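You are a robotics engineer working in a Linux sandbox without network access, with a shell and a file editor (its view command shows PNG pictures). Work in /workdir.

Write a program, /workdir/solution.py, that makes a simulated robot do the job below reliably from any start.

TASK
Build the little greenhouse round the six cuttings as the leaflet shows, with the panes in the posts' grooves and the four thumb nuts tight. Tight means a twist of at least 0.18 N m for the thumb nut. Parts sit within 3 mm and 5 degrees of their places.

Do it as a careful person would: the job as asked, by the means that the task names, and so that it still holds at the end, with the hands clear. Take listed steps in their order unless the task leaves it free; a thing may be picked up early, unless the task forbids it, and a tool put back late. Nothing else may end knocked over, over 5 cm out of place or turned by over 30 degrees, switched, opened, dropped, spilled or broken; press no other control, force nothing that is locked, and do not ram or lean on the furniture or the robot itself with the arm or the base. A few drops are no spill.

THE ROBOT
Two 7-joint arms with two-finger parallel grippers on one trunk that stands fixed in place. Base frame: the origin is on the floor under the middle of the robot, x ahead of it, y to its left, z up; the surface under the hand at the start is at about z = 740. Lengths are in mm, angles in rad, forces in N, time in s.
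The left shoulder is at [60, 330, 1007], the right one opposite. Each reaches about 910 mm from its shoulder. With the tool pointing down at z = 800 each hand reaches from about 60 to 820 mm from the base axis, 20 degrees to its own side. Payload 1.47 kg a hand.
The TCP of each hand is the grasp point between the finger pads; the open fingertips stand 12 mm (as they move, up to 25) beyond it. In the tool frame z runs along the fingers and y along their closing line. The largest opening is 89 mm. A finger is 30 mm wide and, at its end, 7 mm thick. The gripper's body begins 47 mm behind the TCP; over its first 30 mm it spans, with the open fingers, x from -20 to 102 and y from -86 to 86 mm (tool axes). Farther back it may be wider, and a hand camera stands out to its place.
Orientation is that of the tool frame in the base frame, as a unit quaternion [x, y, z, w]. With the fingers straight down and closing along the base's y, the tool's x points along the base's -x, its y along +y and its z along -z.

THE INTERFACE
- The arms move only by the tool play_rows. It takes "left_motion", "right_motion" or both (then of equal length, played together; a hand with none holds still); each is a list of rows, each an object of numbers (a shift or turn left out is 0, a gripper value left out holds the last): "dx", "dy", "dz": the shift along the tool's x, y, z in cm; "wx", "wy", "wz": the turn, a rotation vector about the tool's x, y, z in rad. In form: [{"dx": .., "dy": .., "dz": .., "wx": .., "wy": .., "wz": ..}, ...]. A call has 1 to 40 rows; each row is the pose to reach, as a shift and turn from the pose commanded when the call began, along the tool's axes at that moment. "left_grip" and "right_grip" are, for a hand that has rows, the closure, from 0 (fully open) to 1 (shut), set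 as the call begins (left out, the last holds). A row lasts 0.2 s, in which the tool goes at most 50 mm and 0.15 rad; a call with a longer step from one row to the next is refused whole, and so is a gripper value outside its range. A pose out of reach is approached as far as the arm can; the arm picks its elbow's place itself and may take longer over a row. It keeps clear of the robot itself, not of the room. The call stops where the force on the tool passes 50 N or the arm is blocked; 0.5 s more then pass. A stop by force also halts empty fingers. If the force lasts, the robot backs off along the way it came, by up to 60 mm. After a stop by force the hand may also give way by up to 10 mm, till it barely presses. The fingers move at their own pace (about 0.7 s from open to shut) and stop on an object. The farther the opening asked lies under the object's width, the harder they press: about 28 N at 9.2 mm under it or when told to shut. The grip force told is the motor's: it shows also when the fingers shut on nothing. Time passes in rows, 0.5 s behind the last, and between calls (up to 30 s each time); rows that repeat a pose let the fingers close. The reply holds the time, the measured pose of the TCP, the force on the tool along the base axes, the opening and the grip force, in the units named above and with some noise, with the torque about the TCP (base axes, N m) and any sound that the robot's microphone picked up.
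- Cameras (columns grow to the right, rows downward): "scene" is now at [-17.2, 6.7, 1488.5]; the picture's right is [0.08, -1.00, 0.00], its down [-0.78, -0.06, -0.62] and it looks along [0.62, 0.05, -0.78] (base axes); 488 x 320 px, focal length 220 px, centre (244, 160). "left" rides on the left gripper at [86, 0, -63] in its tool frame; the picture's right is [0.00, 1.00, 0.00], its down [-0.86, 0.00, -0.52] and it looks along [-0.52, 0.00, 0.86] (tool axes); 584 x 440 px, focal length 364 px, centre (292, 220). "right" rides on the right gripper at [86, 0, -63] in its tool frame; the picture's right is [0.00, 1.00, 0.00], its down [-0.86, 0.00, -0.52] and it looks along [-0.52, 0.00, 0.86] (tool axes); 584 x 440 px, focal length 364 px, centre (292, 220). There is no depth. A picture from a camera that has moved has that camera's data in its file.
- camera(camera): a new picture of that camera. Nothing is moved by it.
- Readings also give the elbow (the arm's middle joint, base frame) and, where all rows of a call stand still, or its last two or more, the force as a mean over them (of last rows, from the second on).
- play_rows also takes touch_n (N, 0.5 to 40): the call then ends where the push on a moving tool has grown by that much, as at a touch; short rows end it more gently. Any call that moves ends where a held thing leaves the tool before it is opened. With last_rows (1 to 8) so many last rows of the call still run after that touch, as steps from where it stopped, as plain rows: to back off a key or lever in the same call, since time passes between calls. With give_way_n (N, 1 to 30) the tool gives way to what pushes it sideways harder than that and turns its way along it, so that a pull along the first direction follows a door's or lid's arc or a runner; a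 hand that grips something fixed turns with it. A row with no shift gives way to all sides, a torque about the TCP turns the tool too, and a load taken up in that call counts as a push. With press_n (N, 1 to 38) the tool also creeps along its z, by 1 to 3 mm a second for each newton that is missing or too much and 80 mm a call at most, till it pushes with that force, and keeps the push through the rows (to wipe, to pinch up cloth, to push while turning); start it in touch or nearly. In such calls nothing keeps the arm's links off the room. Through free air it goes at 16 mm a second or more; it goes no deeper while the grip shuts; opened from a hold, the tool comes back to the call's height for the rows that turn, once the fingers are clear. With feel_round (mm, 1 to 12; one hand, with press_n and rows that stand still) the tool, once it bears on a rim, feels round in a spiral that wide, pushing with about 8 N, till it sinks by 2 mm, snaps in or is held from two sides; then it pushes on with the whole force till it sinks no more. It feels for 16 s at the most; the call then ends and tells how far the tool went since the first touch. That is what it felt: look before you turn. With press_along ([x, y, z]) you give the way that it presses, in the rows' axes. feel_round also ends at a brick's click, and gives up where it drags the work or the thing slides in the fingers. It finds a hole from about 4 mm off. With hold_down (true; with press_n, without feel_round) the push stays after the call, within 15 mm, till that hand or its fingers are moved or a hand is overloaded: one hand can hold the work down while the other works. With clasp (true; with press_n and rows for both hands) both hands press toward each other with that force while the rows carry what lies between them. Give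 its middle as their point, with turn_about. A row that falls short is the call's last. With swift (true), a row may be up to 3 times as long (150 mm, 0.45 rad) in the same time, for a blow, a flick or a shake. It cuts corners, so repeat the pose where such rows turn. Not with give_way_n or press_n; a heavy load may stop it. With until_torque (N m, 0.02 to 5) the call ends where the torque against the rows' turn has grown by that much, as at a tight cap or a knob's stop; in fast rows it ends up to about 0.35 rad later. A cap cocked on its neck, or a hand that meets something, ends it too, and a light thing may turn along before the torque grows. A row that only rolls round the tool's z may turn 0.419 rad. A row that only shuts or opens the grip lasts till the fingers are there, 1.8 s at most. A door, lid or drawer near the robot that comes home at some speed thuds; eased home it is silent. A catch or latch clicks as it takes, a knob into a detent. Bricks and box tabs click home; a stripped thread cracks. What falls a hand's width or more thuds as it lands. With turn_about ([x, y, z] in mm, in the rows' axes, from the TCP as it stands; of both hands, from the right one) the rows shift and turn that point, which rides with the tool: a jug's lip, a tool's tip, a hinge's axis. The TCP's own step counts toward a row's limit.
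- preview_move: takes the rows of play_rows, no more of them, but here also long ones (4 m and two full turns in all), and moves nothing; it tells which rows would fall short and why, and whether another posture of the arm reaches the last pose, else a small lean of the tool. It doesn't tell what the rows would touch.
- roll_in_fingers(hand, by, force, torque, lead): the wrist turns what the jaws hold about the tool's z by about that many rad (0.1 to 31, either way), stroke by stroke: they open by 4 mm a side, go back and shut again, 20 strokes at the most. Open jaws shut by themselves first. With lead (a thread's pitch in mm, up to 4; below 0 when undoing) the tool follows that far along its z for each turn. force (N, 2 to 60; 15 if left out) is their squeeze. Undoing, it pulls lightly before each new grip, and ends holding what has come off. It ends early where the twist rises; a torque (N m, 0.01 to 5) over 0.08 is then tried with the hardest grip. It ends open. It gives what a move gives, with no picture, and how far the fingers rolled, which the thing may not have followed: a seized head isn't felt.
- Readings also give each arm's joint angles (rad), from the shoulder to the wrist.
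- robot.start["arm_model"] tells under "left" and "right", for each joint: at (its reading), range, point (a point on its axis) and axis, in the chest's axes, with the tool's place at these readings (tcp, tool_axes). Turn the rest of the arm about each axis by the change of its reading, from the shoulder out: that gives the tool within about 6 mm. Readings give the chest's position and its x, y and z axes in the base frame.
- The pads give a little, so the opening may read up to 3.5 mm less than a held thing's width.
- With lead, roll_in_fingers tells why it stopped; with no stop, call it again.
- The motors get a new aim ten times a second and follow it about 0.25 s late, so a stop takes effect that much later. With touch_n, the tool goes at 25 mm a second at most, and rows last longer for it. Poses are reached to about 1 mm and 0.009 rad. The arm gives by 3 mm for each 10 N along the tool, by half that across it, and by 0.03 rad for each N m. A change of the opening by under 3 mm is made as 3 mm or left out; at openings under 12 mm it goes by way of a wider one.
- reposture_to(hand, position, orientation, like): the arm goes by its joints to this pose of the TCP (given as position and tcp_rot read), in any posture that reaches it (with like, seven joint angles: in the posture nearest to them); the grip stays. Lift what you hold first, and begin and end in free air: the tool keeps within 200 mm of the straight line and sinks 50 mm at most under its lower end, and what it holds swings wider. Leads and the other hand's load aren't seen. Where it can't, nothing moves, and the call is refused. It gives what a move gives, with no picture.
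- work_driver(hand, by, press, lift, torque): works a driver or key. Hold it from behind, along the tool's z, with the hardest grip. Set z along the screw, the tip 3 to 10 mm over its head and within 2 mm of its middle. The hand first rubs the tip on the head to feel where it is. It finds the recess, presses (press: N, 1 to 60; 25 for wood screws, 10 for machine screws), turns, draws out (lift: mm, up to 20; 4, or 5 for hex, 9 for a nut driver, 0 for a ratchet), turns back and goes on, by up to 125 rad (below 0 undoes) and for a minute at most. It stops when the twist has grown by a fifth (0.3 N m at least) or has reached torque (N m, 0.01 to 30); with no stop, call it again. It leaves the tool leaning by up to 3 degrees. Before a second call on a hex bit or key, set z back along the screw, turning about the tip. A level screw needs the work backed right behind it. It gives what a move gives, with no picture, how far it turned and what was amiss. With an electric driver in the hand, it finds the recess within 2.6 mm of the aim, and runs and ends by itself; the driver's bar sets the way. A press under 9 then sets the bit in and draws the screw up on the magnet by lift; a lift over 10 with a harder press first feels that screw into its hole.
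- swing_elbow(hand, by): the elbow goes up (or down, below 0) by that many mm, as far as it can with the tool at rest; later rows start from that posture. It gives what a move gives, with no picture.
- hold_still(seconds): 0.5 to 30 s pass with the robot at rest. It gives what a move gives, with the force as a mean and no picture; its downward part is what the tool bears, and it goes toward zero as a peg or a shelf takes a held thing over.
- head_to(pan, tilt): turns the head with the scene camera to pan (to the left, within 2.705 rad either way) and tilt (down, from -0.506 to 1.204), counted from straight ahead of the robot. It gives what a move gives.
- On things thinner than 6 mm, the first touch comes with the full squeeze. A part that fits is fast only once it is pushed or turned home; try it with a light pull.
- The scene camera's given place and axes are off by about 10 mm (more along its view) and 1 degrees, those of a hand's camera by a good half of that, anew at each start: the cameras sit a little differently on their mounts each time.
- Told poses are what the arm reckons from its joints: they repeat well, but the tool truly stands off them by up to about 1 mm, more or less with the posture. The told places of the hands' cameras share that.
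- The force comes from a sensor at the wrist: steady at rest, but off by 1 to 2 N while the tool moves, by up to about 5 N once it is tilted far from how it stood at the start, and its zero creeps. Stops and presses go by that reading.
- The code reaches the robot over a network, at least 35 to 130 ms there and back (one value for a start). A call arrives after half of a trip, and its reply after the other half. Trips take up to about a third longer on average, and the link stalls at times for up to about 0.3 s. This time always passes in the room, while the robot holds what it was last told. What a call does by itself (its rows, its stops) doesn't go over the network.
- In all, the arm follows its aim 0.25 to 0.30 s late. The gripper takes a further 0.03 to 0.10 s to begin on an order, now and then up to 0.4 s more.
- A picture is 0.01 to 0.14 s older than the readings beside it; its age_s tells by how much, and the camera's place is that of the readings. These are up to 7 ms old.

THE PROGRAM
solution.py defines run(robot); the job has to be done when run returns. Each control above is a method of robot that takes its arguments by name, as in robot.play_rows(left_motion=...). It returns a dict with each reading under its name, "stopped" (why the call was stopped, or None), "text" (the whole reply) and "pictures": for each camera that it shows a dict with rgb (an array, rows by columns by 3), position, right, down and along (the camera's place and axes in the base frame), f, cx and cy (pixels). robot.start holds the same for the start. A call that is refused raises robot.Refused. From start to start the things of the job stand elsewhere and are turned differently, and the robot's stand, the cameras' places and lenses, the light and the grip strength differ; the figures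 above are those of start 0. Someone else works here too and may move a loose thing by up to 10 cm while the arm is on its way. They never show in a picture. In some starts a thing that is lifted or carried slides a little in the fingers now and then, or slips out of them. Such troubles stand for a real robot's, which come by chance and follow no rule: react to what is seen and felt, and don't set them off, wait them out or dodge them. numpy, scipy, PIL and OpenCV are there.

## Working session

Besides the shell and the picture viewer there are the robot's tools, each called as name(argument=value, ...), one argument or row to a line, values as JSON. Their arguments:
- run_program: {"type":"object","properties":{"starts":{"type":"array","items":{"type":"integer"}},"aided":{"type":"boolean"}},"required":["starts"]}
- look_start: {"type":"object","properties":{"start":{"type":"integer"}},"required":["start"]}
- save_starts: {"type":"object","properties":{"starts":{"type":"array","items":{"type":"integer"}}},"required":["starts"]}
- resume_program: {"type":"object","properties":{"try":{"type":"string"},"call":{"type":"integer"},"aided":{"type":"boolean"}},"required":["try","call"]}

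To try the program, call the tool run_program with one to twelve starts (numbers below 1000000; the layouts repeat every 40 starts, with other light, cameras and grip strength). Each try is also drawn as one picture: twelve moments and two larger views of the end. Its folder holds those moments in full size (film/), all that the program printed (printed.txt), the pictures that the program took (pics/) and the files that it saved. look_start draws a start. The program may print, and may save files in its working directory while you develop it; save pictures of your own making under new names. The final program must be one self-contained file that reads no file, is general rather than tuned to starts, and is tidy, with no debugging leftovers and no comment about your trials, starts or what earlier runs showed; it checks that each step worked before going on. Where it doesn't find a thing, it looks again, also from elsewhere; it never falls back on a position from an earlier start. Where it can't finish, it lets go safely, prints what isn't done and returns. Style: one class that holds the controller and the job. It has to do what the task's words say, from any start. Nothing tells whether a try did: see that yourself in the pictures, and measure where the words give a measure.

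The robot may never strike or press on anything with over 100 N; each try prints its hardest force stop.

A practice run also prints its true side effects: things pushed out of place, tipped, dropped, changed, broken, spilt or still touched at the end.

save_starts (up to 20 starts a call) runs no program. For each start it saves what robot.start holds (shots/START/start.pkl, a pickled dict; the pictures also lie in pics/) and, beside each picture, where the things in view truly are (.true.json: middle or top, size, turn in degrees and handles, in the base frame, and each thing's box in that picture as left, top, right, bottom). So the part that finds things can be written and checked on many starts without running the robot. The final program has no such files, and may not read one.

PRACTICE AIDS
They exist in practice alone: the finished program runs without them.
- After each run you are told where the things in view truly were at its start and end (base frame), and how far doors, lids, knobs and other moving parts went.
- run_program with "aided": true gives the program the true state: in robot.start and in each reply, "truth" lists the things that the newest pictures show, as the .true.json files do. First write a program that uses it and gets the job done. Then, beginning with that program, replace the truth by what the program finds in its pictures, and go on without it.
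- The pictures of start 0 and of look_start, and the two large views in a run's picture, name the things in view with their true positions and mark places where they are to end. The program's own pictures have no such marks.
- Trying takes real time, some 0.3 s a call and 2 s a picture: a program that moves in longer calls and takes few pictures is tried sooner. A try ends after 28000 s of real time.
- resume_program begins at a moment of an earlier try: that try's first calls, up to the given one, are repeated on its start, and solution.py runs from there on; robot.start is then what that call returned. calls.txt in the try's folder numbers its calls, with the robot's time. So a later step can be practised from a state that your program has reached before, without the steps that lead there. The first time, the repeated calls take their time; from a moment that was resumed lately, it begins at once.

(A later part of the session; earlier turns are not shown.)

run_program(
  starts=[281,283,296,308,276,277,266,286,282,304],
  aided=true,
)

```text
start 281: the program ran to its end; ended at 1811 s after 728 calls; force stops 0; side effects: none; picture: runs/050_start281/film.png
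truly, at the start (base frame, mm): cocoon cutting middle [556.0, -28.0, 791.0], turned 178.0 degrees; cocoon cutting middle [556.0, -329.0, 791.0], turned -105.0 degrees; cocoon cutting middle [721.0, -412.0, 791.0], turned 66.0 degrees; cocoon cutting middle [529.0, -484.0, 763.0], turned -94.0 degrees; cocoon cutting middle [640.0, -413.0, 791.0], turned -66.0 degrees; cocoon cutting middle [716.0, -160.0, 791.0], turned -36.0 degrees; corner post middle [580.0, 420.0, 799.0], turned 0.0 degrees; corner post middle [580.0, 358.0, 799.0], turned -180.0 degrees; corner post middle [580.0, 296.0, 799.0], turned -90.0 degrees; corner post middle [580.0, 234.0, 799.0], turned 90.0 degrees; long pane middle [835.0, -285.0, 796.0], turned -90.0 degrees; long pane middle [790.0, -285.0, 796.0], turned -90.0 degrees; short pane middle [745.0, -285.0, 796.0], turned -90.0 degrees; short pane middle [700.0, -285.0, 796.0], turned -90.0 degrees; greenhouse roof middle [757.0, 371.0, 765.0], turned 82.0 degrees; thumb nut middle [592.0, 150.0, 755.0], turned 94.0 degrees
truly, at the end (base frame, mm): cocoon cutting middle [682.0, 14.0, 805.0], turned 179.0 degrees; cocoon cutting middle [744.0, 14.0, 805.0], turned -91.0 degrees; cocoon cutting middle [744.0, -43.0, 805.0], turned -91.0 degrees; cocoon cutting middle [743.0, 73.0, 805.0], turned 90.0 degrees; cocoon cutting middle [681.0, 72.0, 805.0], turned -1.0 degrees; cocoon cutting middle [681.0, -42.0, 805.0], turned -1.0 degrees; corner post middle [636.0, -88.0, 816.0], turned 0.0 degrees; corner post middle [789.0, 117.0, 816.0], turned 179.0 degrees; corner post middle [638.0, 119.0, 816.0], turned -91.0 degrees; corner post middle [786.0, -89.0, 816.0], turned 91.0 degrees; long pane middle [787.0, 15.0, 818.0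], turned -91.0 degrees; long pane middle [636.0, 16.0, 818.0], turned 89.0 degrees; short pane middle [714.0, 117.0, 818.0], turned -1.0 degrees; short pane middle [712.0, -89.0, 818.0], turned 179.0 degrees; greenhouse roof middle [712.0, 14.0, 882.0], turned 90.0 degrees; thumb nut middle [638.0, 119.0, 882.0], turned 51.0 degrees
ok
calls 728

start 283: the program ran to its end; ended at 2156 s after 950 calls; force stops 0; side effects: none; picture: runs/050_start283/film.png
truly, at the start (base frame, mm): cocoon cutting middle [546.0, -219.0, 791.0], turned 6.0 degrees; cocoon cutting middle [569.0, -318.0, 791.0], turned -103.0 degrees; cocoon cutting middle [739.0, -399.0, 791.0], turned 53.0 degrees; cocoon cutting middle [678.0, -179.0, 791.0], turned -9.0 degrees; cocoon cutting middle [541.0, -486.0, 763.0], turned 94.0 degrees; cocoon cutting middle [636.0, -288.0, 791.0], turned -83.0 degrees; corner post middle [580.0, 420.0, 799.0], turned 0.0 degrees; corner post middle [580.0, 358.0, 799.0], turned -180.0 degrees; corner post middle [580.0, 296.0, 799.0], turned -90.0 degrees; corner post middle [580.0, 234.0, 799.0], turned 90.0 degrees; long pane middle [835.0, -285.0, 796.0], turned -90.0 degrees; long pane middle [790.0, -285.0, 796.0], turned -90.0 degrees; short pane middle [745.0, -285.0, 796.0], turned -90.0 degrees; short pane middle [700.0, -285.0, 796.0], turned -90.0 degrees; greenhouse roof middle [733.0, 244.0, 765.0], turned -1.0 degrees; thumb nut middle [503.0, -82.0, 751.0], turned 101.0 degrees
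truly, at the end (base frame, mm): cocoon cutting middle [682.0, 14.0, 805.0], turned 0.0 degrees; cocoon cutting middle [743.0, 14.0, 805.0], turned -90.0 degrees; cocoon cutting middle [743.0, -44.0, 805.0], turned 90.0 degrees; cocoon cutting middle [680.0, -43.0, 805.0], turned 90.0 degrees; cocoon cutting middle [744.0, 71.0, 805.0], turned -91.0 degrees; cocoon cutting middle [680.0, 72.0, 805.0], turned 0.0 degrees; corner post middle [637.0, -89.0, 816.0], turned -1.0 degrees; corner post middle [636.0, 117.0, 816.0], turned -90.0 degrees; corner post middle [787.0, -90.0, 816.0], turned 89.0 degrees; long pane middle [787.0, 14.0, 818.0], turned -90.0 degrees; long pane middle [637.0, 14.0, 818.0], turned -90.0 degrees; short pane middle [711.0, 117.0, 818.0], turned 0.0 degrees; short pane middle [711.0, -90.0, 818.0], turned 180.0 degrees; greenhouse roof middle [712.0, 14.0, 882.0], turned 90.0 degrees; thumb nut middle [637.0, 117.0, 882.0], turned -132.0 degrees; thumb nut middle [787.0, 116.0, 882.0], turned -121.0 degrees
Setback: a long pane slipped out
Setback: a thumb nut slipped out
ok
calls 950

start 296: the program ran to its end; ended at 1676 s after 651 calls; force stops 0; side effects: none; picture: runs/050_start296/film.png
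truly, at the start (base frame, mm): cocoon cutting middle [478.0, -132.0, 791.0], turned -106.0 degrees; cocoon cutting middle [641.0, -479.0, 763.0], turned 16.0 degrees; cocoon cutting middle [428.0, -396.0, 791.0], turned 134.0 degrees; cocoon cutting middle [563.0, -163.0, 791.0], turned -70.0 degrees; cocoon cutting middle [789.0, -324.0, 791.0], turned 67.0 degrees; cocoon cutting middle [519.0, -391.0, 791.0], turned -130.0 degrees; corner post middle [480.0, 420.0, 799.0], turned 0.0 degrees; corner post middle [480.0, 358.0, 799.0], turned -180.0 degrees; corner post middle [480.0, 296.0, 799.0], turned -90.0 degrees; corner post middle [480.0, 234.0, 799.0], turned 90.0 degrees; long pane middle [735.0, -285.0, 796.0], turned -90.0 degrees; long pane middle [690.0, -285.0, 796.0], turned -90.0 degrees; short pane middle [645.0, -285.0, 796.0], turned -90.0 degrees; short pane middle [600.0, -285.0, 796.0], turned -90.0 degrees; greenhouse roof middle [659.0, 378.0, 765.0], turned 95.0 degrees; thumb nut middle [523.0, 224.0, 755.0], turned 95.0 degrees
truly, at the end (base frame, mm): cocoon cutting middle [585.0, 15.0, 805.0], turned -90.0 degrees; cocoon cutting middle [647.0, 73.0, 805.0], turned 91.0 degrees; cocoon cutting middle [585.0, -41.0, 805.0], turned -90.0 degrees; cocoon cutting middle [583.0, 75.0, 805.0], turned 90.0 degrees; cocoon cutting middle [647.0, -41.0, 805.0], turned -180.0 degrees; cocoon cutting middle [647.0, 16.0, 805.0], turned -89.0 degrees; corner post middle [690.0, 119.0, 816.0], turned -180.0 degrees; corner post middle [539.0, 119.0, 816.0], turned -90.0 degrees; corner post middle [540.0, -87.0, 816.0], turned 1.0 degrees; long pane middle [692.0, 17.0, 818.0], turned 90.0 degrees; long pane middle [540.0, 16.0, 818.0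], turned -90.0 degrees; short pane middle [615.0, 120.0, 818.0], turned -180.0 degrees; greenhouse roof middle [616.0, 15.0, 882.0], turned 90.0 degrees; thumb nut middle [541.0, -88.0, 882.0], turned 28.0 degrees; thumb nut middle [690.0, 119.0, 882.0], turned 34.0 degrees; thumb nut middle [540.0, 118.0, 882.0], turned -176.0 degrees
ok
calls 651

start 308: the program ran to its end; ended at 2323 s after 1024 calls; force stops 1, the hardest at 50 N; side effects: none; picture: runs/050_start308/film.png
truly, at the start (base frame, mm): cocoon cutting middle [477.0, -101.0, 791.0], turned 72.0 degrees; cocoon cutting middle [514.0, -429.0, 763.0], turned 14.0 degrees; cocoon cutting middle [368.0, 15.0, 791.0], turned 99.0 degrees; cocoon cutting middle [388.0, -231.0, 791.0], turned -138.0 degrees; cocoon cutting middle [767.0, -237.0, 791.0], turned 3.0 degrees; cocoon cutting middle [595.0, -376.0, 791.0], turned -24.0 degrees; corner post middle [430.0, 470.0, 799.0], turned 0.0 degrees; corner post middle [430.0, 408.0, 799.0], turned -180.0 degrees; corner post middle [430.0, 346.0, 799.0], turned -90.0 degrees; corner post middle [430.0, 284.0, 799.0], turned 90.0 degrees; long pane middle [685.0, -235.0, 796.0], turned -90.0 degrees; long pane middle [640.0, -235.0, 796.0], turned -90.0 degrees; short pane middle [595.0, -235.0, 796.0], turned -90.0 degrees; short pane middle [550.0, -235.0, 796.0], turned -90.0 degrees; greenhouse roof middle [609.0, 455.0, 765.0], turned -37.0 degrees; thumb nut middle [353.0, 406.0, 752.0], turned -71.0 degrees
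truly, at the end (base frame, mm): cocoon cutting middle [535.0, 122.0, 805.0], turned 89.0 degrees; cocoon cutting middle [597.0, 121.0, 805.0], turned 178.0 degrees; cocoon cutting middle [534.0, 66.0, 805.0], turned 178.0 degrees; cocoon cutting middle [595.0, 64.0, 805.0], turned -91.0 degrees; cocoon cutting middle [533.0, 8.0, 805.0], turned 88.0 degrees; cocoon cutting middle [595.0, 6.0, 805.0], turned 178.0 degrees; corner post middle [486.0, -36.0, 816.0], turned -1.0 degrees; corner post middle [642.0, 165.0, 816.0], turned 178.0 degrees; corner post middle [492.0, 170.0, 816.0], turned -89.0 degrees; long pane middle [640.0, 62.0, 818.0], turned 89.0 degrees; long pane middle [489.0, 66.0, 818.0], turned -92.0 degrees; short pane middle [567.0, 167.0, 818.0], turned 178.0 degrees; short pane middle [562.0, -38.0, 818.0], turned 179.0 degrees; greenhouse roof middle [563.0, 64.0, 882.0], turned -92.0 degrees; thumb nut middle [492.0, 170.0, 882.0], turned 152.0 degrees; thumb nut middle [642.0, 166.0, 882.0], turned -110.0 degrees
Setback: a cutting is not where it was
Setback: a cutting is not where it was
Setback: the left hand did not arrive (out of reach)
Setback: the left hand did not arrive (out of reach)
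Setback: the left hand did not arrive (out of reach)
Setback: the left hand did not arrive (out of reach)
Setback: the left hand did not arrive (out of reach)
Setback: a post does not go into its seat
Setback: a long pane does not go home
ok
calls 1024

start 276: the program ran to its end; ended at 1924 s after 802 calls; force stops 0; side effects: none; picture: runs/050_start276/film.png
truly, at the start (base frame, mm): cocoon cutting middle [404.0, -443.0, 763.0], turned 178.0 degrees; cocoon cutting middle [541.0, -132.0, 791.0], turned 1.0 degrees; cocoon cutting middle [379.0, -195.0, 791.0], turned 169.0 degrees; cocoon cutting middle [379.0, -85.0, 791.0], turned -137.0 degrees; cocoon cutting middle [739.0, -306.0, 791.0], turned -163.0 degrees; cocoon cutting middle [488.0, -442.0, 763.0], turned 90.0 degrees; corner post middle [430.0, 470.0, 799.0], turned 0.0 degrees; corner post middle [430.0, 408.0, 799.0], turned -180.0 degrees; corner post middle [430.0, 346.0, 799.0], turned -90.0 degrees; corner post middle [430.0, 284.0, 799.0], turned 90.0 degrees; long pane middle [685.0, -235.0, 796.0], turned -90.0 degrees; long pane middle [640.0, -235.0, 796.0], turned -90.0 degrees; short pane middle [595.0, -235.0, 796.0], turned -90.0 degrees; short pane middle [550.0, -235.0, 796.0], turned -90.0 degrees; greenhouse roof middle [616.0, 451.0, 765.0], turned 49.0 degrees; thumb nut middle [658.0, 259.0, 755.0], turned -22.0 degrees
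truly, at the end (base frame, mm): cocoon cutting middle [595.0, 124.0, 805.0], turned -90.0 degrees; cocoon cutting middle [532.0, 9.0, 805.0], turned 0.0 degrees; cocoon cutting middle [533.0, 65.0, 805.0], turned -90.0 degrees; cocoon cutting middle [596.0, 66.0, 805.0], turned -180.0 degrees; cocoon cutting middle [532.0, 124.0, 805.0], turned -90.0 degrees; cocoon cutting middle [595.0, 7.0, 805.0], turned -90.0 degrees; corner post middle [489.0, -37.0, 816.0], turned 1.0 degrees; corner post middle [490.0, 169.0, 816.0], turned -90.0 degrees; long pane middle [640.0, 66.0, 818.0], turned 90.0 degrees; long pane middle [489.0, 65.0, 818.0], turned -90.0 degrees; short pane middle [564.0, 169.0, 818.0], turned 180.0 degrees; short pane middle [564.0, -36.0, 818.0], turned 180.0 degrees; greenhouse roof middle [564.0, 65.0, 882.0], turned 89.0 degrees; thumb nut middle [639.0, 168.0, 882.0], turned 0.0 degrees; thumb nut middle [638.0, -38.0, 882.0], turned 59.0 degrees; thumb nut middle [488.0, -37.0, 882.0], turned 90.0 degrees
Setback: a cutting slipped out
Setback: the left hand did not arrive (out of reach)
Setback: the left hand did not arrive (out of reach)
Setback: the left hand did not arrive (out of reach)
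Setback: the left hand did not arrive (out of reach)
Setback: the left hand did not arrive (out of reach)
Setback: the left hand did not arrive (out of reach)
Setback: the left hand did not arrive (out of reach)
Setback: a cutting slipped out
ok
calls 802

start 277: the program ran to its end; ended at 2196 s after 901 calls; force stops 0; side effects: none; picture: runs/050_start277/film.png
truly, at the start (base frame, mm): cocoon cutting middle [477.0, -328.0, 791.0], turned -15.0 degrees; cocoon cutting middle [478.0, -241.0, 791.0], turned 25.0 degrees; cocoon cutting middle [548.0, -429.0, 763.0], turned -82.0 degrees; cocoon cutting middle [582.0, -210.0, 791.0], turned -21.0 degrees; cocoon cutting middle [677.0, -117.0, 791.0], turned -51.0 degrees; cocoon cutting middle [629.0, -433.0, 771.0], turned 74.0 degrees; corner post middle [530.0, 470.0, 799.0], turned 0.0 degrees; corner post middle [530.0, 408.0, 799.0], turned -180.0 degrees; corner post middle [530.0, 346.0, 799.0], turned -90.0 degrees; corner post middle [530.0, 284.0, 799.0], turned 90.0 degrees; long pane middle [785.0, -235.0, 796.0], turned -90.0 degrees; long pane middle [740.0, -235.0, 796.0], turned -90.0 degrees; short pane middle [695.0, -235.0, 796.0], turned -90.0 degrees; short pane middle [650.0, -235.0, 796.0], turned -90.0 degrees; greenhouse roof middle [708.0, 412.0, 765.0], turned -179.0 degrees; thumb nut middle [480.0, 163.0, 755.0], turned 44.0 degrees
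truly, at the end (base frame, mm): cocoon cutting middle [631.0, 65.0, 805.0], turned 0.0 degrees; cocoon cutting middle [692.0, 66.0, 805.0], turned 0.0 degrees; cocoon cutting middle [692.0, 123.0, 805.0], turned 0.0 degrees; cocoon cutting middle [629.0, 123.0, 805.0], turned 90.0 degrees; cocoon cutting middle [693.0, 9.0, 805.0], turned -90.0 degrees; cocoon cutting middle [630.0, 8.0, 805.0], turned 180.0 degrees; corner post middle [586.0, -37.0, 816.0], turned 0.0 degrees; corner post middle [586.0, 169.0, 816.0], turned -90.0 degrees; long pane middle [737.0, 66.0, 818.0], turned 90.0 degrees; long pane middle [586.0, 67.0, 818.0], turned -90.0 degrees; short pane middle [662.0, 169.0, 818.0], turned 0.0 degrees; short pane middle [661.0, -37.0, 818.0], turned -180.0 degrees; greenhouse roof middle [661.0, 65.0, 882.0], turned 90.0 degrees; thumb nut middle [586.0, 169.0, 882.0], turned 63.0 degrees; thumb nut middle [736.0, -37.0, 882.0], turned 35.0 degrees; thumb nut middle [736.0, 169.0, 882.0], turned 143.0 degrees
Setback: a cutting is not where it was
Setback: a thumb nut slipped out
Setback: a long pane does not sit
ok
calls 901

start 266: the program ran to its end; ended at 1943 s after 863 calls; force stops 0; side effects: none; picture: runs/050_start266/film.png
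truly, at the start (base frame, mm): cocoon cutting middle [582.0, -65.0, 791.0], turned -176.0 degrees; cocoon cutting middle [424.0, -21.0, 791.0], turned 180.0 degrees; cocoon cutting middle [521.0, -362.0, 782.0], turned -161.0 degrees; cocoon cutting middle [388.0, -164.0, 791.0], turned 99.0 degrees; cocoon cutting middle [388.0, -261.0, 791.0], turned 128.0 degrees; cocoon cutting middle [781.0, -169.0, 791.0], turned -38.0 degrees; corner post middle [430.0, 520.0, 799.0], turned 0.0 degrees; corner post middle [430.0, 458.0, 799.0], turned -180.0 degrees; corner post middle [430.0, 396.0, 799.0], turned -90.0 degrees; corner post middle [430.0, 334.0, 799.0], turned 90.0 degrees; long pane middle [685.0, -185.0, 796.0], turned -90.0 degrees; long pane middle [640.0, -185.0, 796.0], turned -90.0 degrees; short pane middle [595.0, -185.0, 796.0], turned -90.0 degrees; short pane middle [550.0, -185.0, 796.0], turned -90.0 degrees; greenhouse roof middle [601.0, 491.0, 765.0], turned -127.0 degrees; thumb nut middle [351.0, 157.0, 748.0], turned 21.0 degrees
truly, at the end (base frame, mm): cocoon cutting middle [536.0, 55.0, 805.0], turned 180.0 degrees; cocoon cutting middle [536.0, 171.0, 805.0], turned -90.0 degrees; cocoon cutting middle [599.0, 55.0, 805.0], turned -90.0 degrees; cocoon cutting middle [599.0, 113.0, 805.0], turned -180.0 degrees; cocoon cutting middle [537.0, 113.0, 805.0], turned 180.0 degrees; cocoon cutting middle [599.0, 171.0, 805.0], turned 90.0 degrees; corner post middle [491.0, 10.0, 816.0], turned 0.0 degrees; corner post middle [492.0, 217.0, 816.0], turned -91.0 degrees; long pane middle [643.0, 113.0, 818.0], turned 90.0 degrees; long pane middle [491.0, 113.0, 818.0], turned -90.0 degrees; short pane middle [568.0, 216.0, 818.0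], turned 0.0 degrees; short pane middle [565.0, 10.0, 818.0], turned 180.0 degrees; greenhouse roof middle [567.0, 113.0, 882.0], turned -90.0 degrees; thumb nut middle [492.0, 217.0, 882.0], turned 16.0 degrees; thumb nut middle [641.0, 10.0, 882.0], turned 93.0 degrees; thumb nut middle [642.0, 216.0, 882.0], turned 23.0 degrees
Setback: a short pane does not go into its grooves
Setback: a thumb nut is not tight ()
ok
calls 863

start 286: the program ran to its end; ended at 1738 s after 684 calls; force stops 0; side effects: none; picture: runs/050_start286/film.png
truly, at the start (base frame, mm): cocoon cutting middle [476.0, 193.0, 791.0], turned 54.0 degrees; cocoon cutting middle [564.0, -210.0, 791.0], turned 77.0 degrees; cocoon cutting middle [513.0, -303.0, 791.0], turned -172.0 degrees; cocoon cutting middle [571.0, -70.0, 791.0], turned 78.0 degrees; cocoon cutting middle [660.0, -332.0, 791.0], turned -177.0 degrees; cocoon cutting middle [832.0, -192.0, 791.0], turned -76.0 degrees; corner post middle [530.0, 520.0, 799.0], turned 0.0 degrees; corner post middle [530.0, 458.0, 799.0], turned -180.0 degrees; corner post middle [530.0, 396.0, 799.0], turned -90.0 degrees; corner post middle [530.0, 334.0, 799.0], turned 90.0 degrees; long pane middle [785.0, -185.0, 796.0], turned -90.0 degrees; long pane middle [740.0, -185.0, 796.0], turned -90.0 degrees; short pane middle [695.0, -185.0, 796.0], turned -90.0 degrees; short pane middle [650.0, -185.0, 796.0], turned -90.0 degrees; greenhouse roof middle [707.0, 505.0, 765.0], turned 98.0 degrees; thumb nut middle [451.0, 335.0, 750.0], turned -108.0 degrees
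truly, at the end (base frame, mm): cocoon cutting middle [632.0, 117.0, 805.0], turned 90.0 degrees; cocoon cutting middle [630.0, 59.0, 805.0], turned 90.0 degrees; cocoon cutting middle [630.0, 176.0, 805.0], turned -90.0 degrees; cocoon cutting middle [694.0, 117.0, 805.0], turned 90.0 degrees; cocoon cutting middle [693.0, 60.0, 805.0], turned -91.0 degrees; cocoon cutting middle [693.0, 175.0, 805.0], turned 180.0 degrees; corner post middle [587.0, 14.0, 816.0], turned -1.0 degrees; corner post middle [587.0, 220.0, 816.0], turned -90.0 degrees; long pane middle [737.0, 118.0, 818.0], turned -90.0 degrees; long pane middle [588.0, 117.0, 818.0], turned -90.0 degrees; short pane middle [662.0, 221.0, 818.0], turned -180.0 degrees; short pane middle [662.0, 14.0, 818.0], turned -180.0 degrees; greenhouse roof middle [662.0, 117.0, 882.0], turned 90.0 degrees; thumb nut middle [587.0, 221.0, 882.0], turned 90.0 degrees; thumb nut middle [587.0, 15.0, 882.0], turned -9.0 degrees; thumb nut middle [737.0, 14.0, 882.0], turned 114.0 degrees
ok
calls 684

start 282: the program ran to its end; ended at 1812 s after 710 calls; force stops 0; side effects: none; picture: runs/050_start282/film.png
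truly, at the start (base frame, mm): cocoon cutting middle [535.0, -75.0, 791.0], turned -74.0 degrees; cocoon cutting middle [555.0, -240.0, 791.0], turned 0.0 degrees; cocoon cutting middle [533.0, -413.0, 785.0], turned 21.0 degrees; cocoon cutting middle [676.0, -117.0, 791.0], turned 179.0 degrees; cocoon cutting middle [606.0, -371.0, 791.0], turned 76.0 degrees; cocoon cutting middle [686.0, -354.0, 791.0], turned 76.0 degrees; corner post middle [580.0, 470.0, 799.0], turned 0.0 degrees; corner post middle [580.0, 408.0, 799.0], turned -180.0 degrees; corner post middle [580.0, 346.0, 799.0], turned -90.0 degrees; corner post middle [580.0, 284.0, 799.0], turned 90.0 degrees; long pane middle [835.0, -235.0, 796.0], turned -90.0 degrees; long pane middle [790.0, -235.0, 796.0], turned -90.0 degrees; short pane middle [745.0, -235.0, 796.0], turned -90.0 degrees; short pane middle [700.0, -235.0, 796.0], turned -90.0 degrees; greenhouse roof middle [764.0, 457.0, 765.0], turned 4.0 degrees; thumb nut middle [744.0, 320.0, 755.0], turned -111.0 degrees
truly, at the end (base frame, mm): cocoon cutting middle [684.0, 61.0, 805.0], turned 0.0 degrees; cocoon cutting middle [746.0, 61.0, 805.0], turned 0.0 degrees; cocoon cutting middle [746.0, 118.0, 805.0], turned -90.0 degrees; cocoon cutting middle [683.0, 3.0, 805.0], turned -1.0 degrees; cocoon cutting middle [682.0, 120.0, 805.0], turned 180.0 degrees; cocoon cutting middle [746.0, 3.0, 805.0], turned -90.0 degrees; corner post middle [639.0, -42.0, 816.0], turned 0.0 degrees; corner post middle [639.0, 164.0, 816.0], turned -90.0 degrees; long pane middle [789.0, 59.0, 818.0], turned -90.0 degrees; long pane middle [639.0, 61.0, 818.0], turned 90.0 degrees; short pane middle [713.0, 164.0, 818.0], turned 180.0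 degrees; short pane middle [714.0, -42.0, 818.0], turned 180.0 degrees; greenhouse roof middle [715.0, 61.0, 882.0], turned -90.0 degrees; thumb nut middle [790.0, 164.0, 882.0], turned -158.0 degrees; thumb nut middle [640.0, 164.0, 882.0], turned -59.0 degrees; thumb nut middle [639.0, -42.0, 882.0], turned 50.0 degrees
Setback: a thumb nut is not where it was
ok
calls 710

start 304: the program ran to its end; ended at 1935 s after 819 calls; force stops 0; side effects: none; picture: runs/050_start304/film.png
truly, at the start (base frame, mm): cocoon cutting middle [528.0, -313.0, 791.0], turned -126.0 degrees; cocoon cutting middle [524.0, -72.0, 791.0], turned -169.0 degrees; cocoon cutting middle [745.0, -413.0, 785.0], turned 30.0 degrees; cocoon cutting middle [543.0, 65.0, 791.0], turned 128.0 degrees; cocoon cutting middle [605.0, -326.0, 791.0], turned -5.0 degrees; cocoon cutting middle [648.0, -410.0, 786.0], turned 44.0 degrees; corner post middle [580.0, 470.0, 799.0], turned 0.0 degrees; corner post middle [580.0, 408.0, 799.0], turned -180.0 degrees; corner post middle [580.0, 346.0, 799.0], turned -90.0 degrees; corner post middle [580.0, 284.0, 799.0], turned 90.0 degrees; long pane middle [835.0, -235.0, 796.0], turned -90.0 degrees; long pane middle [790.0, -235.0, 796.0], turned -90.0 degrees; short pane middle [745.0, -235.0, 796.0], turned -90.0 degrees; short pane middle [700.0, -235.0, 796.0], turned -90.0 degrees; greenhouse roof middle [818.0, 432.0, 765.0], turned -165.0 degrees; thumb nut middle [502.0, 324.0, 750.0], turned -26.0 degrees
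truly, at the end (base frame, mm): cocoon cutting middle [679.0, 124.0, 805.0], turned 0.0 degrees; cocoon cutting middle [679.0, 7.0, 805.0], turned -180.0 degrees; cocoon cutting middle [742.0, 123.0, 805.0], turned 0.0 degrees; cocoon cutting middle [681.0, 65.0, 805.0], turned -180.0 degrees; cocoon cutting middle [743.0, 65.0, 805.0], turned 0.0 degrees; cocoon cutting middle [743.0, 8.0, 805.0], turned 90.0 degrees; corner post middle [636.0, -38.0, 816.0], turned 0.0 degrees; corner post middle [635.0, 168.0, 816.0], turned -90.0 degrees; long pane middle [786.0, 67.0, 818.0], turned -90.0 degrees; long pane middle [636.0, 64.0, 818.0], turned 91.0 degrees; short pane middle [711.0, 169.0, 818.0], turned -179.0 degrees; short pane middle [711.0, -37.0, 818.0], turned -180.0 degrees; greenhouse roof middle [711.0, 65.0, 882.0], turned 90.0 degrees; thumb nut middle [637.0, -38.0, 882.0], turned -174.0 degrees; thumb nut middle [787.0, -37.0, 882.0], turned -85.0 degrees; thumb nut middle [636.0, 168.0, 882.0], turned -176.0 degrees
Setback: a thumb nut slipped out
Setback: a thumb nut is not where it was
ok
calls 819
```

```bash
cd /workdir; for s in 281 304 282 308; do echo $s; grep -E "calibrate" runs/050_start$s/log.txt | cut -c1-150;  sed -n '/stage 6 done/,$p' runs/050_start$s/log.txt | cut -c1-120; done; for s in 308 276; do echo $s;  grep -E "SLIP|SETBACK|  short \[|stop play|move " runs/050_start$s/log.txt | grep -B3 -A1 -E "  short \[|by force|force" | cut -c1-330 | head -36; done
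```

```text
281
17 34s calibrate left 5 0.16 [715.25 15.16 748.84]
39 70s calibrate right 5 0.26 [715.65 15.19 748.52]
705 1773s == stage 6 done; cpu 11
707 1776s  base 0.81 [-0.16 0.67 0.38] [620.86 16.81 748.93] -0.26
711 1787s  slid 16.00 None [-6.7, 0.5, -0.5] [-0.11, 0.2, -0.04]
712 1787s  base 0.00 [0. 0. 0.] [711.1 15.04 749.] -0.24
716 1792s  base 0.78 [0.78 -0.51 0.09] [711.88 14.53 749.09] -0.41
718 1794s  base 0.82 [-0.19 0.27 0.03] [711.69 14.8 749.12] -0.44
722 1801s  slid 16.00 None [-6.0, 1.8, -3.0] [-0.05, 0.32, 0.04]
723 1801s  base 0.00 [0. 0. 0.] [711.48 15.22 749.] -0.42
727 1807s  base 0.81 [0.52 -0.63 -0.15] [712. 14.59 748.85] -0.59
728 1811s == stage 7 done; cpu 0
304
20 42s calibrate left 5 0.25 [716.08 65.4 749.86]
42 78s calibrate right 5 0.22 [715.78 65.75 748.73]
794 1892s == stage 6 done; cpu 17
795 1896s  unwind right [19.82 -40.51 -35.41 125.31 -21.89 89.73 -8.48]
798 1902s  base 0.72 [-0.51 -0.63 1.86] [603.2 66.36 749.66] 0.42
802 1913s  slid 16.10 None [-7.3, -0.5, -1.1] [-0.07, 0.2, 0.03]
803 1913s  base 0.06 [0.71 -0.1 -0.06] [711.51 65.61 748.94] 0.05
807 1917s  base 0.77 [0.93 -0.17 0.62] [711.74 65.55 749.62] 0.25
809 1918s  base 0.74 [-0.04 0.1 0.43] [711.7 65.65 750.05] 0.22
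813 1926s  slid 16.10 None [-7.9, 2.0, -2.2] [0.03, 0.22, 0.06]
814 1926s  base 0.04 [0.57 -0.07 -0.05] [712.4 65.37 748.95] 0.09
818 1931s  base 0.76 [-0. 0.47 0.89] [711.83 65.92 749.89] 0.24
819 1935s == stage 7 done; cpu 0
282
18 36s calibrate left 5 0.13 [714.56 65.09 749.36]
39 72s calibrate right 5 0.50 [716.57 64.93 747.99]
686 1769s == stage 6 done; cpu 13
689 1777s  base 0.73 [-0.81 0.38 1.13] [601.42 64.66 749.25] -0.11
693 1789s  slid 15.80 None [-5.3, -1.3, -4.6] [0.14, 0.09, 0.21]
694 1789s  base 0.08 [-0.36 0.05 0.03] [712.01 60.83 749.03] -0.15
698 1794s  base 0.77 [1.21 0.2 0.39] [713.59 60.97 749.39] -0.25
700 1795s  base 0.80 [0.02 -0.16 0.09] [713.61 60.82 749.48] -0.25
704 1803s  slid 15.80 None [-5.5, -3.4, -5.9] [0.09, -0.18, -0.03]
705 1803s  base 0.10 [1.92 1.53 -0.22] [715.32 62.66 748.78] -0.03
709 1808s  base 0.79 [0.29 -0.09 0.54] [713.69 61.04 749.54] -0.26
710 1812s == stage 7 done; cpu 0
308
18 35s calibrate left 5 0.18 [566.03 65.72 750.06]
39 70s calibrate right 5 0.18 [565.08 64.94 748.12]
1001 2290s == stage 6 done; cpu 16
1003 2292s  base 0.64 [0.74 0.75 0.05] [568.06 60.59 749.69] -4.43
1007 2300s  slid 16.00 None [3.8, -1.9, -5.2] [-0.14, -0.06, -0.33]
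1008 2300s  base 0.09 [-1.92 0.33 0.2] [562.49 64.45 749.2] -1.58
1012 2305s  base 0.69 [0.35 0.45 0.58] [564.76 64.57 749.58] -1.83
1014 2307s  base 0.70 [0.15 -0.01 0.33] [564.91 64.56 749.91] -1.84
1018 2315s  slid 16.00 None [4.9, -1.6, -6.2] [-0.07, 0.15, -0.35]
1019 2315s  base 0.16 [1.01 0.13 -0.51] [565.61 64.99 748.49] -1.78
1023 2320s  base 0.73 [-0.2 0.58 0.98] [564.4 65.45 749.98] -1.45
1024 2323s == stage 7 done; cpu 0
308
213 403s SETBACK a cutting is not where it was
240 455s move cutting left park 0 lean -50 8.23 0.90 [-136.22 -271.62 16.26] 83.12 [-147.63 -270.87 -1.12]
260 498s move cutting left seat lean 0 3.33 0.90 [-144.8 -270.29 -0.34] 0.17 [30.95 58.03 12.88]
261 500s  short [421.24 -204.5 859.2] [0. 0. -1.] [0.02 -1. -0.] [71.59 62.21 -32.78] [-0.12 45.85 33.16] [39.65 -40.32 83.89] [-81.42 -39.48 148.22 104.22 -52.02 39.3 -62.91] clock: 499.9 left_position: [375.5, -205.3, 825.9] left_tcp_rot: [-0.005, 0.901, 0.008, 0.433] left_wrist_force: [0.0, 0.6, 0.5] left_wrist_torque: [-0.03
262 501s SETBACK the left hand did not arrive (out of reach)
264 503s  short [330. 500. 1080.] [0. 0. -1.] [1. 0. 0.] [247.06 84.07 -32.2] [45.5 705.3 254.1] [77.72 -1.44 161.72] [-81.42 -39.48 148.22 104.22 -52.02 39.3 -62.91] clock: 502.7 left_position: [375.5, -205.3, 825.9] left_tcp_rot: [-0.005, 0.901, 0.008, 0.433] left_wrist_force: [0.0, 0.5, 0.5] left_wrist_torque: [-0.03, 0.03, -
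267 505s  short [330. 500. 1080.] [0. 0. -1.] [1. 0. 0.] [247.06 84.07 -32.2] [45.5 705.3 254.1] [77.72 -1.44 161.72] [-81.42 -39.48 148.22 104.22 -52.02 39.3 -62.91] clock: 505.4 left_position: [375.5, -205.3, 825.9] left_tcp_rot: [-0.005, 0.901, 0.008, 0.433] left_wrist_force: [0.1, 0.4, 0.5] left_wrist_torque: [-0.01, 0.03, -
268 506s move cutting left seat lean 0 3.37 0.90 [-144.8 -270.29 -0.34] 0.17 [30.95 58.03 12.88]
270 508s  short [421.24 -204.5 859.2] [0. 0. -1.] [1. 0.02 0.] [71.59 62.21 57.22] [-45.85 -0.12 33.16] [-77.53 0.64 -161.94] [-81.42 -39.48 148.22 104.22 -52.02 39.3 -62.91] clock: 508.5 left_position: [375.5, -205.3, 825.9] left_tcp_rot: [-0.005, 0.901, 0.008, 0.433] left_wrist_force: [0.1, 0.4, 0.4] left_wrist_torque: [-0.01,
271 509s SETBACK the left hand did not arrive (out of reach)
273 511s  short [330. 500. 1080.] [0. 0. -1.] [1. 0. 0.] [247.06 84.07 -32.2] [45.5 705.3 254.1] [77.72 -1.44 161.72] [-81.42 -39.48 148.22 104.22 -52.02 39.3 -62.91] clock: 511.2 left_position: [375.5, -205.3, 825.9] left_tcp_rot: [-0.005, 0.901, 0.008, 0.433] left_wrist_force: [0.1, 0.4, 0.2] left_wrist_torque: [-0.02, 0.0, -0
276 514s  short [330. 500. 1080.] [0. 0. -1.] [1. 0. 0.] [247.06 84.07 -32.2] [45.5 705.3 254.1] [77.72 -1.44 161.72] [-81.42 -39.48 148.22 104.22 -52.02 39.3 -62.91] clock: 514.0 left_position: [375.5, -205.3, 825.9] left_tcp_rot: [-0.005, 0.901, 0.008, 0.433] left_wrist_force: [0.1, 0.4, 0.4] left_wrist_torque: [-0.02, 0.03, -
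277 515s move cutting right seat lean 0 3.53 0.90 [-144.8 -270.29 -0.34] 0.17 [30.95 58.03 12.88]
279 517s  short [330. 500. 1080.] [0. 0. -1.] [1. 0. 0.] [247.06 84.07 -32.2] [45.5 705.3 254.1] [77.72 -1.44 161.72] [-81.42 -39.48 148.22 104.22 -52.02 39.3 -62.91] clock: 517.1 left_position: [375.5, -205.3, 825.9] left_tcp_rot: [-0.005, 0.901, 0.008, 0.433] left_wrist_force: [0.3, 0.4, 0.3] left_wrist_torque: [-0.01, 0.03, -
280 518s SETBACK the left hand did not arrive (out of reach)
282 520s  short [330. 500. 1080.] [0. 0. -1.] [1. 0. 0.] [247.06 84.07 -32.2] [45.5 705.3 254.1] [77.72 -1.44 161.72] [-81.42 -39.48 148.22 104.22 -52.02 39.3 -62.91] clock: 519.9 left_position: [375.5, -205.3, 825.9] left_tcp_rot: [-0.005, 0.901, 0.008, 0.433] left_wrist_force: [0.1, 0.6, 0.4] left_wrist_torque: [-0.03, 0.02, -
285 523s  short [330. 500. 1080.] [0. 0. -1.] [1. 0. 0.] [247.06 84.07 -32.2] [45.5 705.3 254.1] [77.72 -1.44 161.72] [-81.42 -39.48 148.22 104.22 -52.02 39.3 -62.91] clock: 522.6 left_position: [375.5, -205.3, 825.9] left_tcp_rot: [-0.005, 0.901, 0.008, 0.433] left_wrist_force: [0.1, 0.9, 0.3] left_wrist_torque: [-0.06, 0.01, -
286 524s move cutting right seat lean 0 3.66 0.90 [-144.8 -270.29 -0.34] 0.17 [30.95 58.03 12.88]
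288 526s  short [330. 500. 1080.] [0. 0. -1.] [1. 0. 0.] [247.06 84.07 -32.2] [45.5 705.3 254.1] [77.72 -1.44 161.72] [-81.42 -39.48 148.22 104.22 -52.02 39.3 -62.91] clock: 525.6 left_position: [375.5, -205.3, 825.9] left_tcp_rot: [-0.005, 0.901, 0.008, 0.433] left_wrist_force: [0.2, 0.6, 0.4] left_wrist_torque: [-0.03, 0.03, -
289 526s SETBACK the left hand did not arrive (out of reach)
291 528s  short [330. 500. 1080.] [0. 0. -1.] [1. 0. 0.] [247.06 84.07 -32.2] [45.5 705.3 254.1] [77.72 -1.44 161.72] [-81.42 -39.48 148.22 104.22 -52.02 39.3 -62.91] clock: 528.4 left_position: [375.5, -205.3, 825.9] left_tcp_rot: [-0.005, 0.901, 0.008, 0.433] left_wrist_force: [0.1, 0.4, 0.2] left_wrist_torque: [-0.02, 0.0, -0
294 531s  short [330. 500. 1080.] [0. 0. -1.] [1. 0. 0.] [247.06 84.07 -32.2] [45.5 705.3 254.1] [77.72 -1.44 161.72] [-81.42 -39.48 148.22 104.22 -52.02 39.3 -62.91] clock: 531.1 left_position: [375.5, -205.3, 825.9] left_tcp_rot: [-0.005, 0.901, 0.008, 0.433] left_wrist_force: [0.2, 0.6, 0.4] left_wrist_torque: [-0.03, 0.04, -
295 532s move cutting right seat lean 0 4.19 0.90 [-144.8 -270.29 -0.34] 0.17 [30.95 58.03 12.88]
297 534s  short [330. 500. 1080.] [0. 0. -1.] [1. 0. 0.] [247.06 84.07 -32.2] [45.5 705.3 254.1] [77.72 -1.44 161.72] [-81.42 -39.48 148.22 104.22 -52.02 39.3 -62.91] clock: 534.3 left_position: [375.5, -205.3, 825.9] left_tcp_rot: [-0.005, 0.901, 0.008, 0.433] left_wrist_force: [0.2, 0.5, 0.2] left_wrist_torque: [-0.02, 0.01, -
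298 535s SETBACK the left hand did not arrive (out of reach)
300 537s  short [330. 500. 1080.] [0. 0. -1.] [1. 0. 0.] [247.06 84.07 -32.2] [45.5 705.3 254.1] [77.72 -1.44 161.72] [-81.42 -39.48 148.22 104.22 -52.02 39.3 -62.91] clock: 537.1 left_position: [375.5, -205.3, 825.9] left_tcp_rot: [-0.005, 0.901, 0.008, 0.433] left_wrist_force: [0.2, 0.5, 0.4] left_wrist_torque: [-0.03, 0.03, -
303 540s  short [330. 500. 1080.] [0. 0. -1.] [1. 0. 0.] [247.06 84.07 -32.2] [45.5 705.3 254.1] [77.72 -1.44 161.72] [-81.42 -39.48 148.22 104.22 -52.02 39.3 -62.91] clock: 539.8 left_position: [375.5, -205.3, 825.9] left_tcp_rot: [-0.005, 0.901, 0.008, 0.433] left_wrist_force: [0.1, 0.5, 0.3] left_wrist_torque: [-0.03, 0.02, -
304 541s move cutting left seat lean 0 4.42 0.90 [-144.8 -270.29 -0.34] 0.17 [30.95 58.03 12.88]
--
594 980s move short pane right seat lean 15 2.27 0.33 [25.63 -293.52 0.68] 0.08 [6.04 102.82 23.31]
631 1037s move long pane right seat lean 0 1.68 0.73 [70.38 -292.67 0.78] 0.07 [-74.87 4.43 23.53]
681 1136s SETBACK a long pane does not go home
683 1142s  stop play_rows stopped in row 22 (right hand): the force on the tool passed its limit at 50 N (the readings are from after the stop); the commanded pose is now the measured one
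763 1270s move long pane right seat lean 0 1.66 0.73 [-21.22 -296.01 -0.73] 0.00 [-74.87 4.39 21.27]
276
194 359s move cutting right park 82 lean -80 13.59 0.90 [-76.51 -465.19 8.69] 82.05 [-111.34 -269.28 17.85]
210 397s move cutting left park 0 lean -50 8.40 0.90 [-110.79 -269.2 17.44] 83.25 [-146.34 -269.28 0.45]
228 438s move cutting right seat lean 0 2.28 0.90 [-146.22 -268.49 1.08] 0.45 [30.99 -58.01 14.45]
230 440s  short [330. 500. 1080.] [0. 0. -1.] [1. 0. 0.] [247.06 84.07 -32.2] [40. 703. 252.3] [-78.06 -0.9 -162.06] [-64.23 -47.5 127.88 108.98 -31.8 28.19 -73.91] clock: 439.9 left_position: [370.0, -203.0, 827.7] left_tcp_rot: [0.001, 0.901, -0.005, 0.434] left_wrist_force: [-0.6, 0.4, 0.2] left_wrist_torque: [-0.03, -0.02, -
231 441s SETBACK the left hand did not arrive (out of reach)
235 444s  short [330. 500. 1080.] [0. 0. -1.] [1. 0. 0.] [247.06 84.07 -32.2] [40. 702.9 252.3] [-78.06 -0.9 -162.06] [-64.23 -47.5 127.88 108.98 -31.8 28.19 -73.91] clock: 444.4 left_position: [370.0, -202.9, 827.7] left_tcp_rot: [0.001, 0.901, -0.005, 0.434] left_wrist_force: [-0.6, 0.6, 0.3] left_wrist_torque: [-0.05, -0.01, 
238 447s  short [330. 500. 1080.] [0. 0. -1.] [1. 0. 0.] [247.06 84.07 -32.2] [40. 703. 252.3] [-78.06 -0.9 -162.06] [-64.23 -47.5 127.88 108.98 -31.8 28.19 -73.91] clock: 446.8 left_position: [370.0, -203.0, 827.7] left_tcp_rot: [0.001, 0.901, -0.005, 0.434] left_wrist_force: [-0.7, 0.4, 0.3] left_wrist_torque: [-0.03, -0.02, -
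239 448s move cutting left seat lean 0 2.30 0.90 [-146.22 -268.49 1.08] 0.45 [30.99 -58.01 14.45]
240 449s  short [418.21 -203.37 859.04] [-0.01 0. -1.] [-0.01 -1. -0.] [72.61 62.44 -34.79] [0.05 47.97 31.72] [40.72 -40.19 82.8] [-64.23 -47.5 127.88 108.98 -31.8 28.19 -73.91] clock: 449.3 left_position: [370.0, -202.9, 827.7] left_tcp_rot: [0.001, 0.901, -0.005, 0.434] left_wrist_force: [-0.7, 0.4, 0.3] left_wrist_torque: [-
241 450s SETBACK the left hand did not arrive (out of reach)
243 452s  short [330. 500. 1080.] [0. 0. -1.] [1. 0. 0.] [247.06 84.07 -32.2] [40. 702.9 252.3] [-78.06 -0.9 -162.06] [-64.23 -47.5 127.88 108.98 -31.8 28.19 -73.91] clock: 451.8 left_position: [370.0, -202.9, 827.7] left_tcp_rot: [0.001, 0.901, -0.005, 0.434] left_wrist_force: [-0.7, 0.4, 0.3] left_wrist_torque: [-0.03, -0.02, 
246 454s  short [330. 500. 1080.] [0. 0. -1.] [1. 0. 0.] [247.06 84.07 -32.2] [40. 703. 252.3] [-78.06 -0.9 -162.06] [-64.23 -47.5 127.88 108.98 -31.8 28.19 -73.91] clock: 454.2 left_position: [370.0, -203.0, 827.7] left_tcp_rot: [0.001, 0.901, -0.005, 0.434] left_wrist_force: [-0.7, 0.4, 0.2] left_wrist_torque: [-0.04, -0.03, -
247 455s move cutting left seat lean 0 2.33 0.90 [-146.22 -268.49 1.08] 0.45 [30.99 -58.01 14.45]
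249 457s  short [418.21 -203.37 859.04] [-0.01 0. -1.] [1. -0.01 -0.01] [72.61 62.44 55.21] [-47.97 0.05 31.72] [78.56 0.52 161.47] [-64.23 -47.5 127.88 108.98 -31.8 28.19 -73.91] clock: 457.0 left_position: [370.0, -202.9, 827.7] left_tcp_rot: [0.001, 0.901, -0.005, 0.434] left_wrist_force: [-0.5, 0.4, 0.2] left_wrist_torque: [
250 458s SETBACK the left hand did not arrive (out of reach)
252 459s  short [330. 500. 1080.] [0. 0. -1.] [1. 0. 0.] [247.06 84.07 -32.2] [40. 703. 252.3] [-78.06 -0.9 -162.06] [-64.23 -47.5 127.88 108.98 -31.8 28.19 -73.91] clock: 459.4 left_position: [370.0, -203.0, 827.7] left_tcp_rot: [0.001, 0.901, -0.005, 0.434] left_wrist_force: [-0.7, 0.5, 0.2] left_wrist_torque: [-0.03, -0.02, -
255 462s  short [330. 500. 1080.] [0. 0. -1.] [1. 0. 0.] [247.06 84.07 -32.2] [40. 702.9 252.3] [-78.06 -0.9 -162.06] [-64.23 -47.5 127.88 108.98 -31.8 28.19 -73.91] clock: 461.9 left_position: [370.0, -202.9, 827.7] left_tcp_rot: [0.001, 0.901, -0.005, 0.434] left_wrist_force: [-0.9, 0.4, 0.2] left_wrist_torque: [-0.04, -0.04, 
256 463s move cutting right seat lean 0 2.40 0.90 [-146.22 -268.49 1.08] 0.45 [30.99 -58.01 14.45]
258 464s  short [330. 500. 1080.] [0. 0. -1.] [1. 0. 0.] [247.06 84.07 -32.2] [40. 702.9 252.3] [-78.06 -0.9 -162.06] [-64.23 -47.5 127.88 108.98 -31.8 28.19 -73.91] clock: 464.5 left_position: [370.0, -202.9, 827.7] left_tcp_rot: [0.001, 0.901, -0.005, 0.434] left_wrist_force: [-0.7, 0.5, 0.3] left_wrist_torque: [-0.04, -0.02, 
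259 465s SETBACK the left hand did not arrive (out of reach)
261 467s  short [330. 500. 1080.] [0. 0. -1.] [1. 0. 0.] [247.06 84.07 -32.2] [40. 703. 252.3] [-78.06 -0.9 -162.06] [-64.23 -47.5 127.88 108.98 -31.8 28.19 -73.91] clock: 467.0 left_position: [370.0, -203.0, 827.7] left_tcp_rot: [0.001, 0.901, -0.005, 0.434] left_wrist_force: [-0.6, 0.5, 0.2] left_wrist_torque: [-0.04, -0.02, -
264 469s  short [330. 500. 1080.] [0. 0. -1.] [1. 0. 0.] [247.06 84.07 -32.2] [40. 703. 252.3] [-78.06 -0.9 -162.06] [-64.23 -47.5 127.88 108.98 -31.8 28.19 -73.91] clock: 469.4 left_position: [370.0, -203.0, 827.7] left_tcp_rot: [0.001, 0.901, -0.005, 0.434] left_wrist_force: [-0.8, 0.5, 0.2] left_wrist_torque: [-0.04, -0.04, -
265 470s move cutting right seat lean 0 2.98 0.90 [-146.22 -268.49 1.08] 0.45 [30.99 -58.01 14.45]
267 472s  short [330. 500. 1080.] [0. 0. -1.] [1. 0. 0.] [247.06 84.07 -32.2] [40. 702.9 252.3] [-78.06 -0.9 -162.06] [-64.23 -47.5 127.88 108.98 -31.8 28.19 -73.91] clock: 472.2 left_position: [370.0, -202.9, 827.7] left_tcp_rot: [0.001, 0.901, -0.005, 0.434] left_wrist_force: [-0.8, 0.4, 0.3] left_wrist_torque: [-0.03, -0.02, 
268 473s SETBACK the left hand did not arrive (out of reach)
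270 475s  short [330. 500. 1080.] [0. 0. -1.] [1. 0. 0.] [247.06 84.07 -32.2] [40. 703. 252.3] [-78.06 -0.9 -162.06] [-64.23 -47.5 127.88 108.98 -31.8 28.19 -73.91] clock: 474.7 left_position: [370.0, -203.0, 827.7] left_tcp_rot: [0.001, 0.901, -0.005, 0.434] left_wrist_force: [-0.7, 0.3, 0.2] left_wrist_torque: [-0.02, -0.03, -
273 477s  short [330. 500. 1080.] [0. 0. -1.] [1. 0. 0.] [247.06 84.07 -32.2] [40. 703. 252.3] [-78.06 -0.9 -162.06] [-64.23 -47.5 127.88 108.98 -31.8 28.19 -73.91] clock: 477.1 left_position: [370.0, -203.0, 827.7] left_tcp_rot: [0.001, 0.901, -0.005, 0.434] left_wrist_force: [-0.6, 0.4, 0.3] left_wrist_torque: [-0.03, -0.01, -
274 478s move cutting right seat lean -10 3.32 0.90 [-146.22 -268.49 1.08] 0.45 [30.99 -58.01 14.45]
276 480s  short [330. 500. 1080.] [0. 0. -1.] [1. 0. 0.] [247.06 84.07 -32.2] [40. 703. 252.3] [-78.06 -0.9 -162.06] [-64.23 -47.5 127.88 108.98 -31.8 28.19 -73.91] clock: 479.9 left_position: [370.0, -203.0, 827.7] left_tcp_rot: [0.001, 0.901, -0.005, 0.434] left_wrist_force: [-0.6, 0.4, 0.3] left_wrist_torque: [-0.03, -0.01, -
277 481s SETBACK the left hand did not arrive (out of reach)
279 482s  short [330. 500. 1080.] [0. 0. -1.] [1. 0. 0.] [247.06 84.07 -32.2] [40. 703. 252.3] [-78.06 -0.9 -162.06] [-64.23 -47.5 127.88 108.98 -31.8 28.19 -73.91] clock: 482.3 left_position: [370.0, -203.0, 827.7] left_tcp_rot: [0.001, 0.901, -0.005, 0.434] left_wrist_force: [-0.7, 0.5, 0.3] left_wrist_torque: [-0.04, -0.02, -
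282 485s  short [330. 500. 1080.] [0. 0. -1.] [1. 0. 0.] [247.06 84.07 -32.2] [40. 703. 252.3] [-78.06 -0.9 -162.06] [-64.23 -47.5 127.88 108.98 -31.8 28.19 -73.91] clock: 484.8 left_position: [370.0, -203.0, 827.7] left_tcp_rot: [0.001, 0.901, -0.005, 0.434] left_wrist_force: [-0.7, 0.5, 0.2] left_wrist_torque: [-0.04, -0.03, -
283 486s move cutting right seat lean -10 3.35 0.90 [-146.22 -268.49 1.08] 0.45 [30.99 -58.01 14.45]
285 488s  short [330. 500. 1080.] [0. 0. -1.] [1. 0. 0.] [247.06 84.07 -32.2] [40. 703. 252.3] [-78.06 -0.9 -162.06] [-64.23 -47.5 127.88 108.98 -31.8 28.19 -73.91] clock: 487.6 left_position: [370.0, -203.0, 827.7] left_tcp_rot: [0.001, 0.901, -0.005, 0.434] left_wrist_force: [-0.7, 0.4, 0.3] left_wrist_torque: [-0.03, -0.02, -
286 488s SETBACK the left hand did not arrive (out of reach)
288 490s  short [330. 500. 1080.] [0. 0. -1.] [1. 0. 0.] [247.06 84.07 -32.2] [40. 703. 252.3] [-78.06 -0.9 -162.06] [-64.23 -47.5 127.88 108.98 -31.8 28.19 -73.91] clock: 490.0 left_position: [370.0, -203.0, 827.7] left_tcp_rot: [0.001, 0.901, -0.005, 0.434] left_wrist_force: [-0.5, 0.5, 0.2] left_wrist_torque: [-0.04, -0.01, -
```

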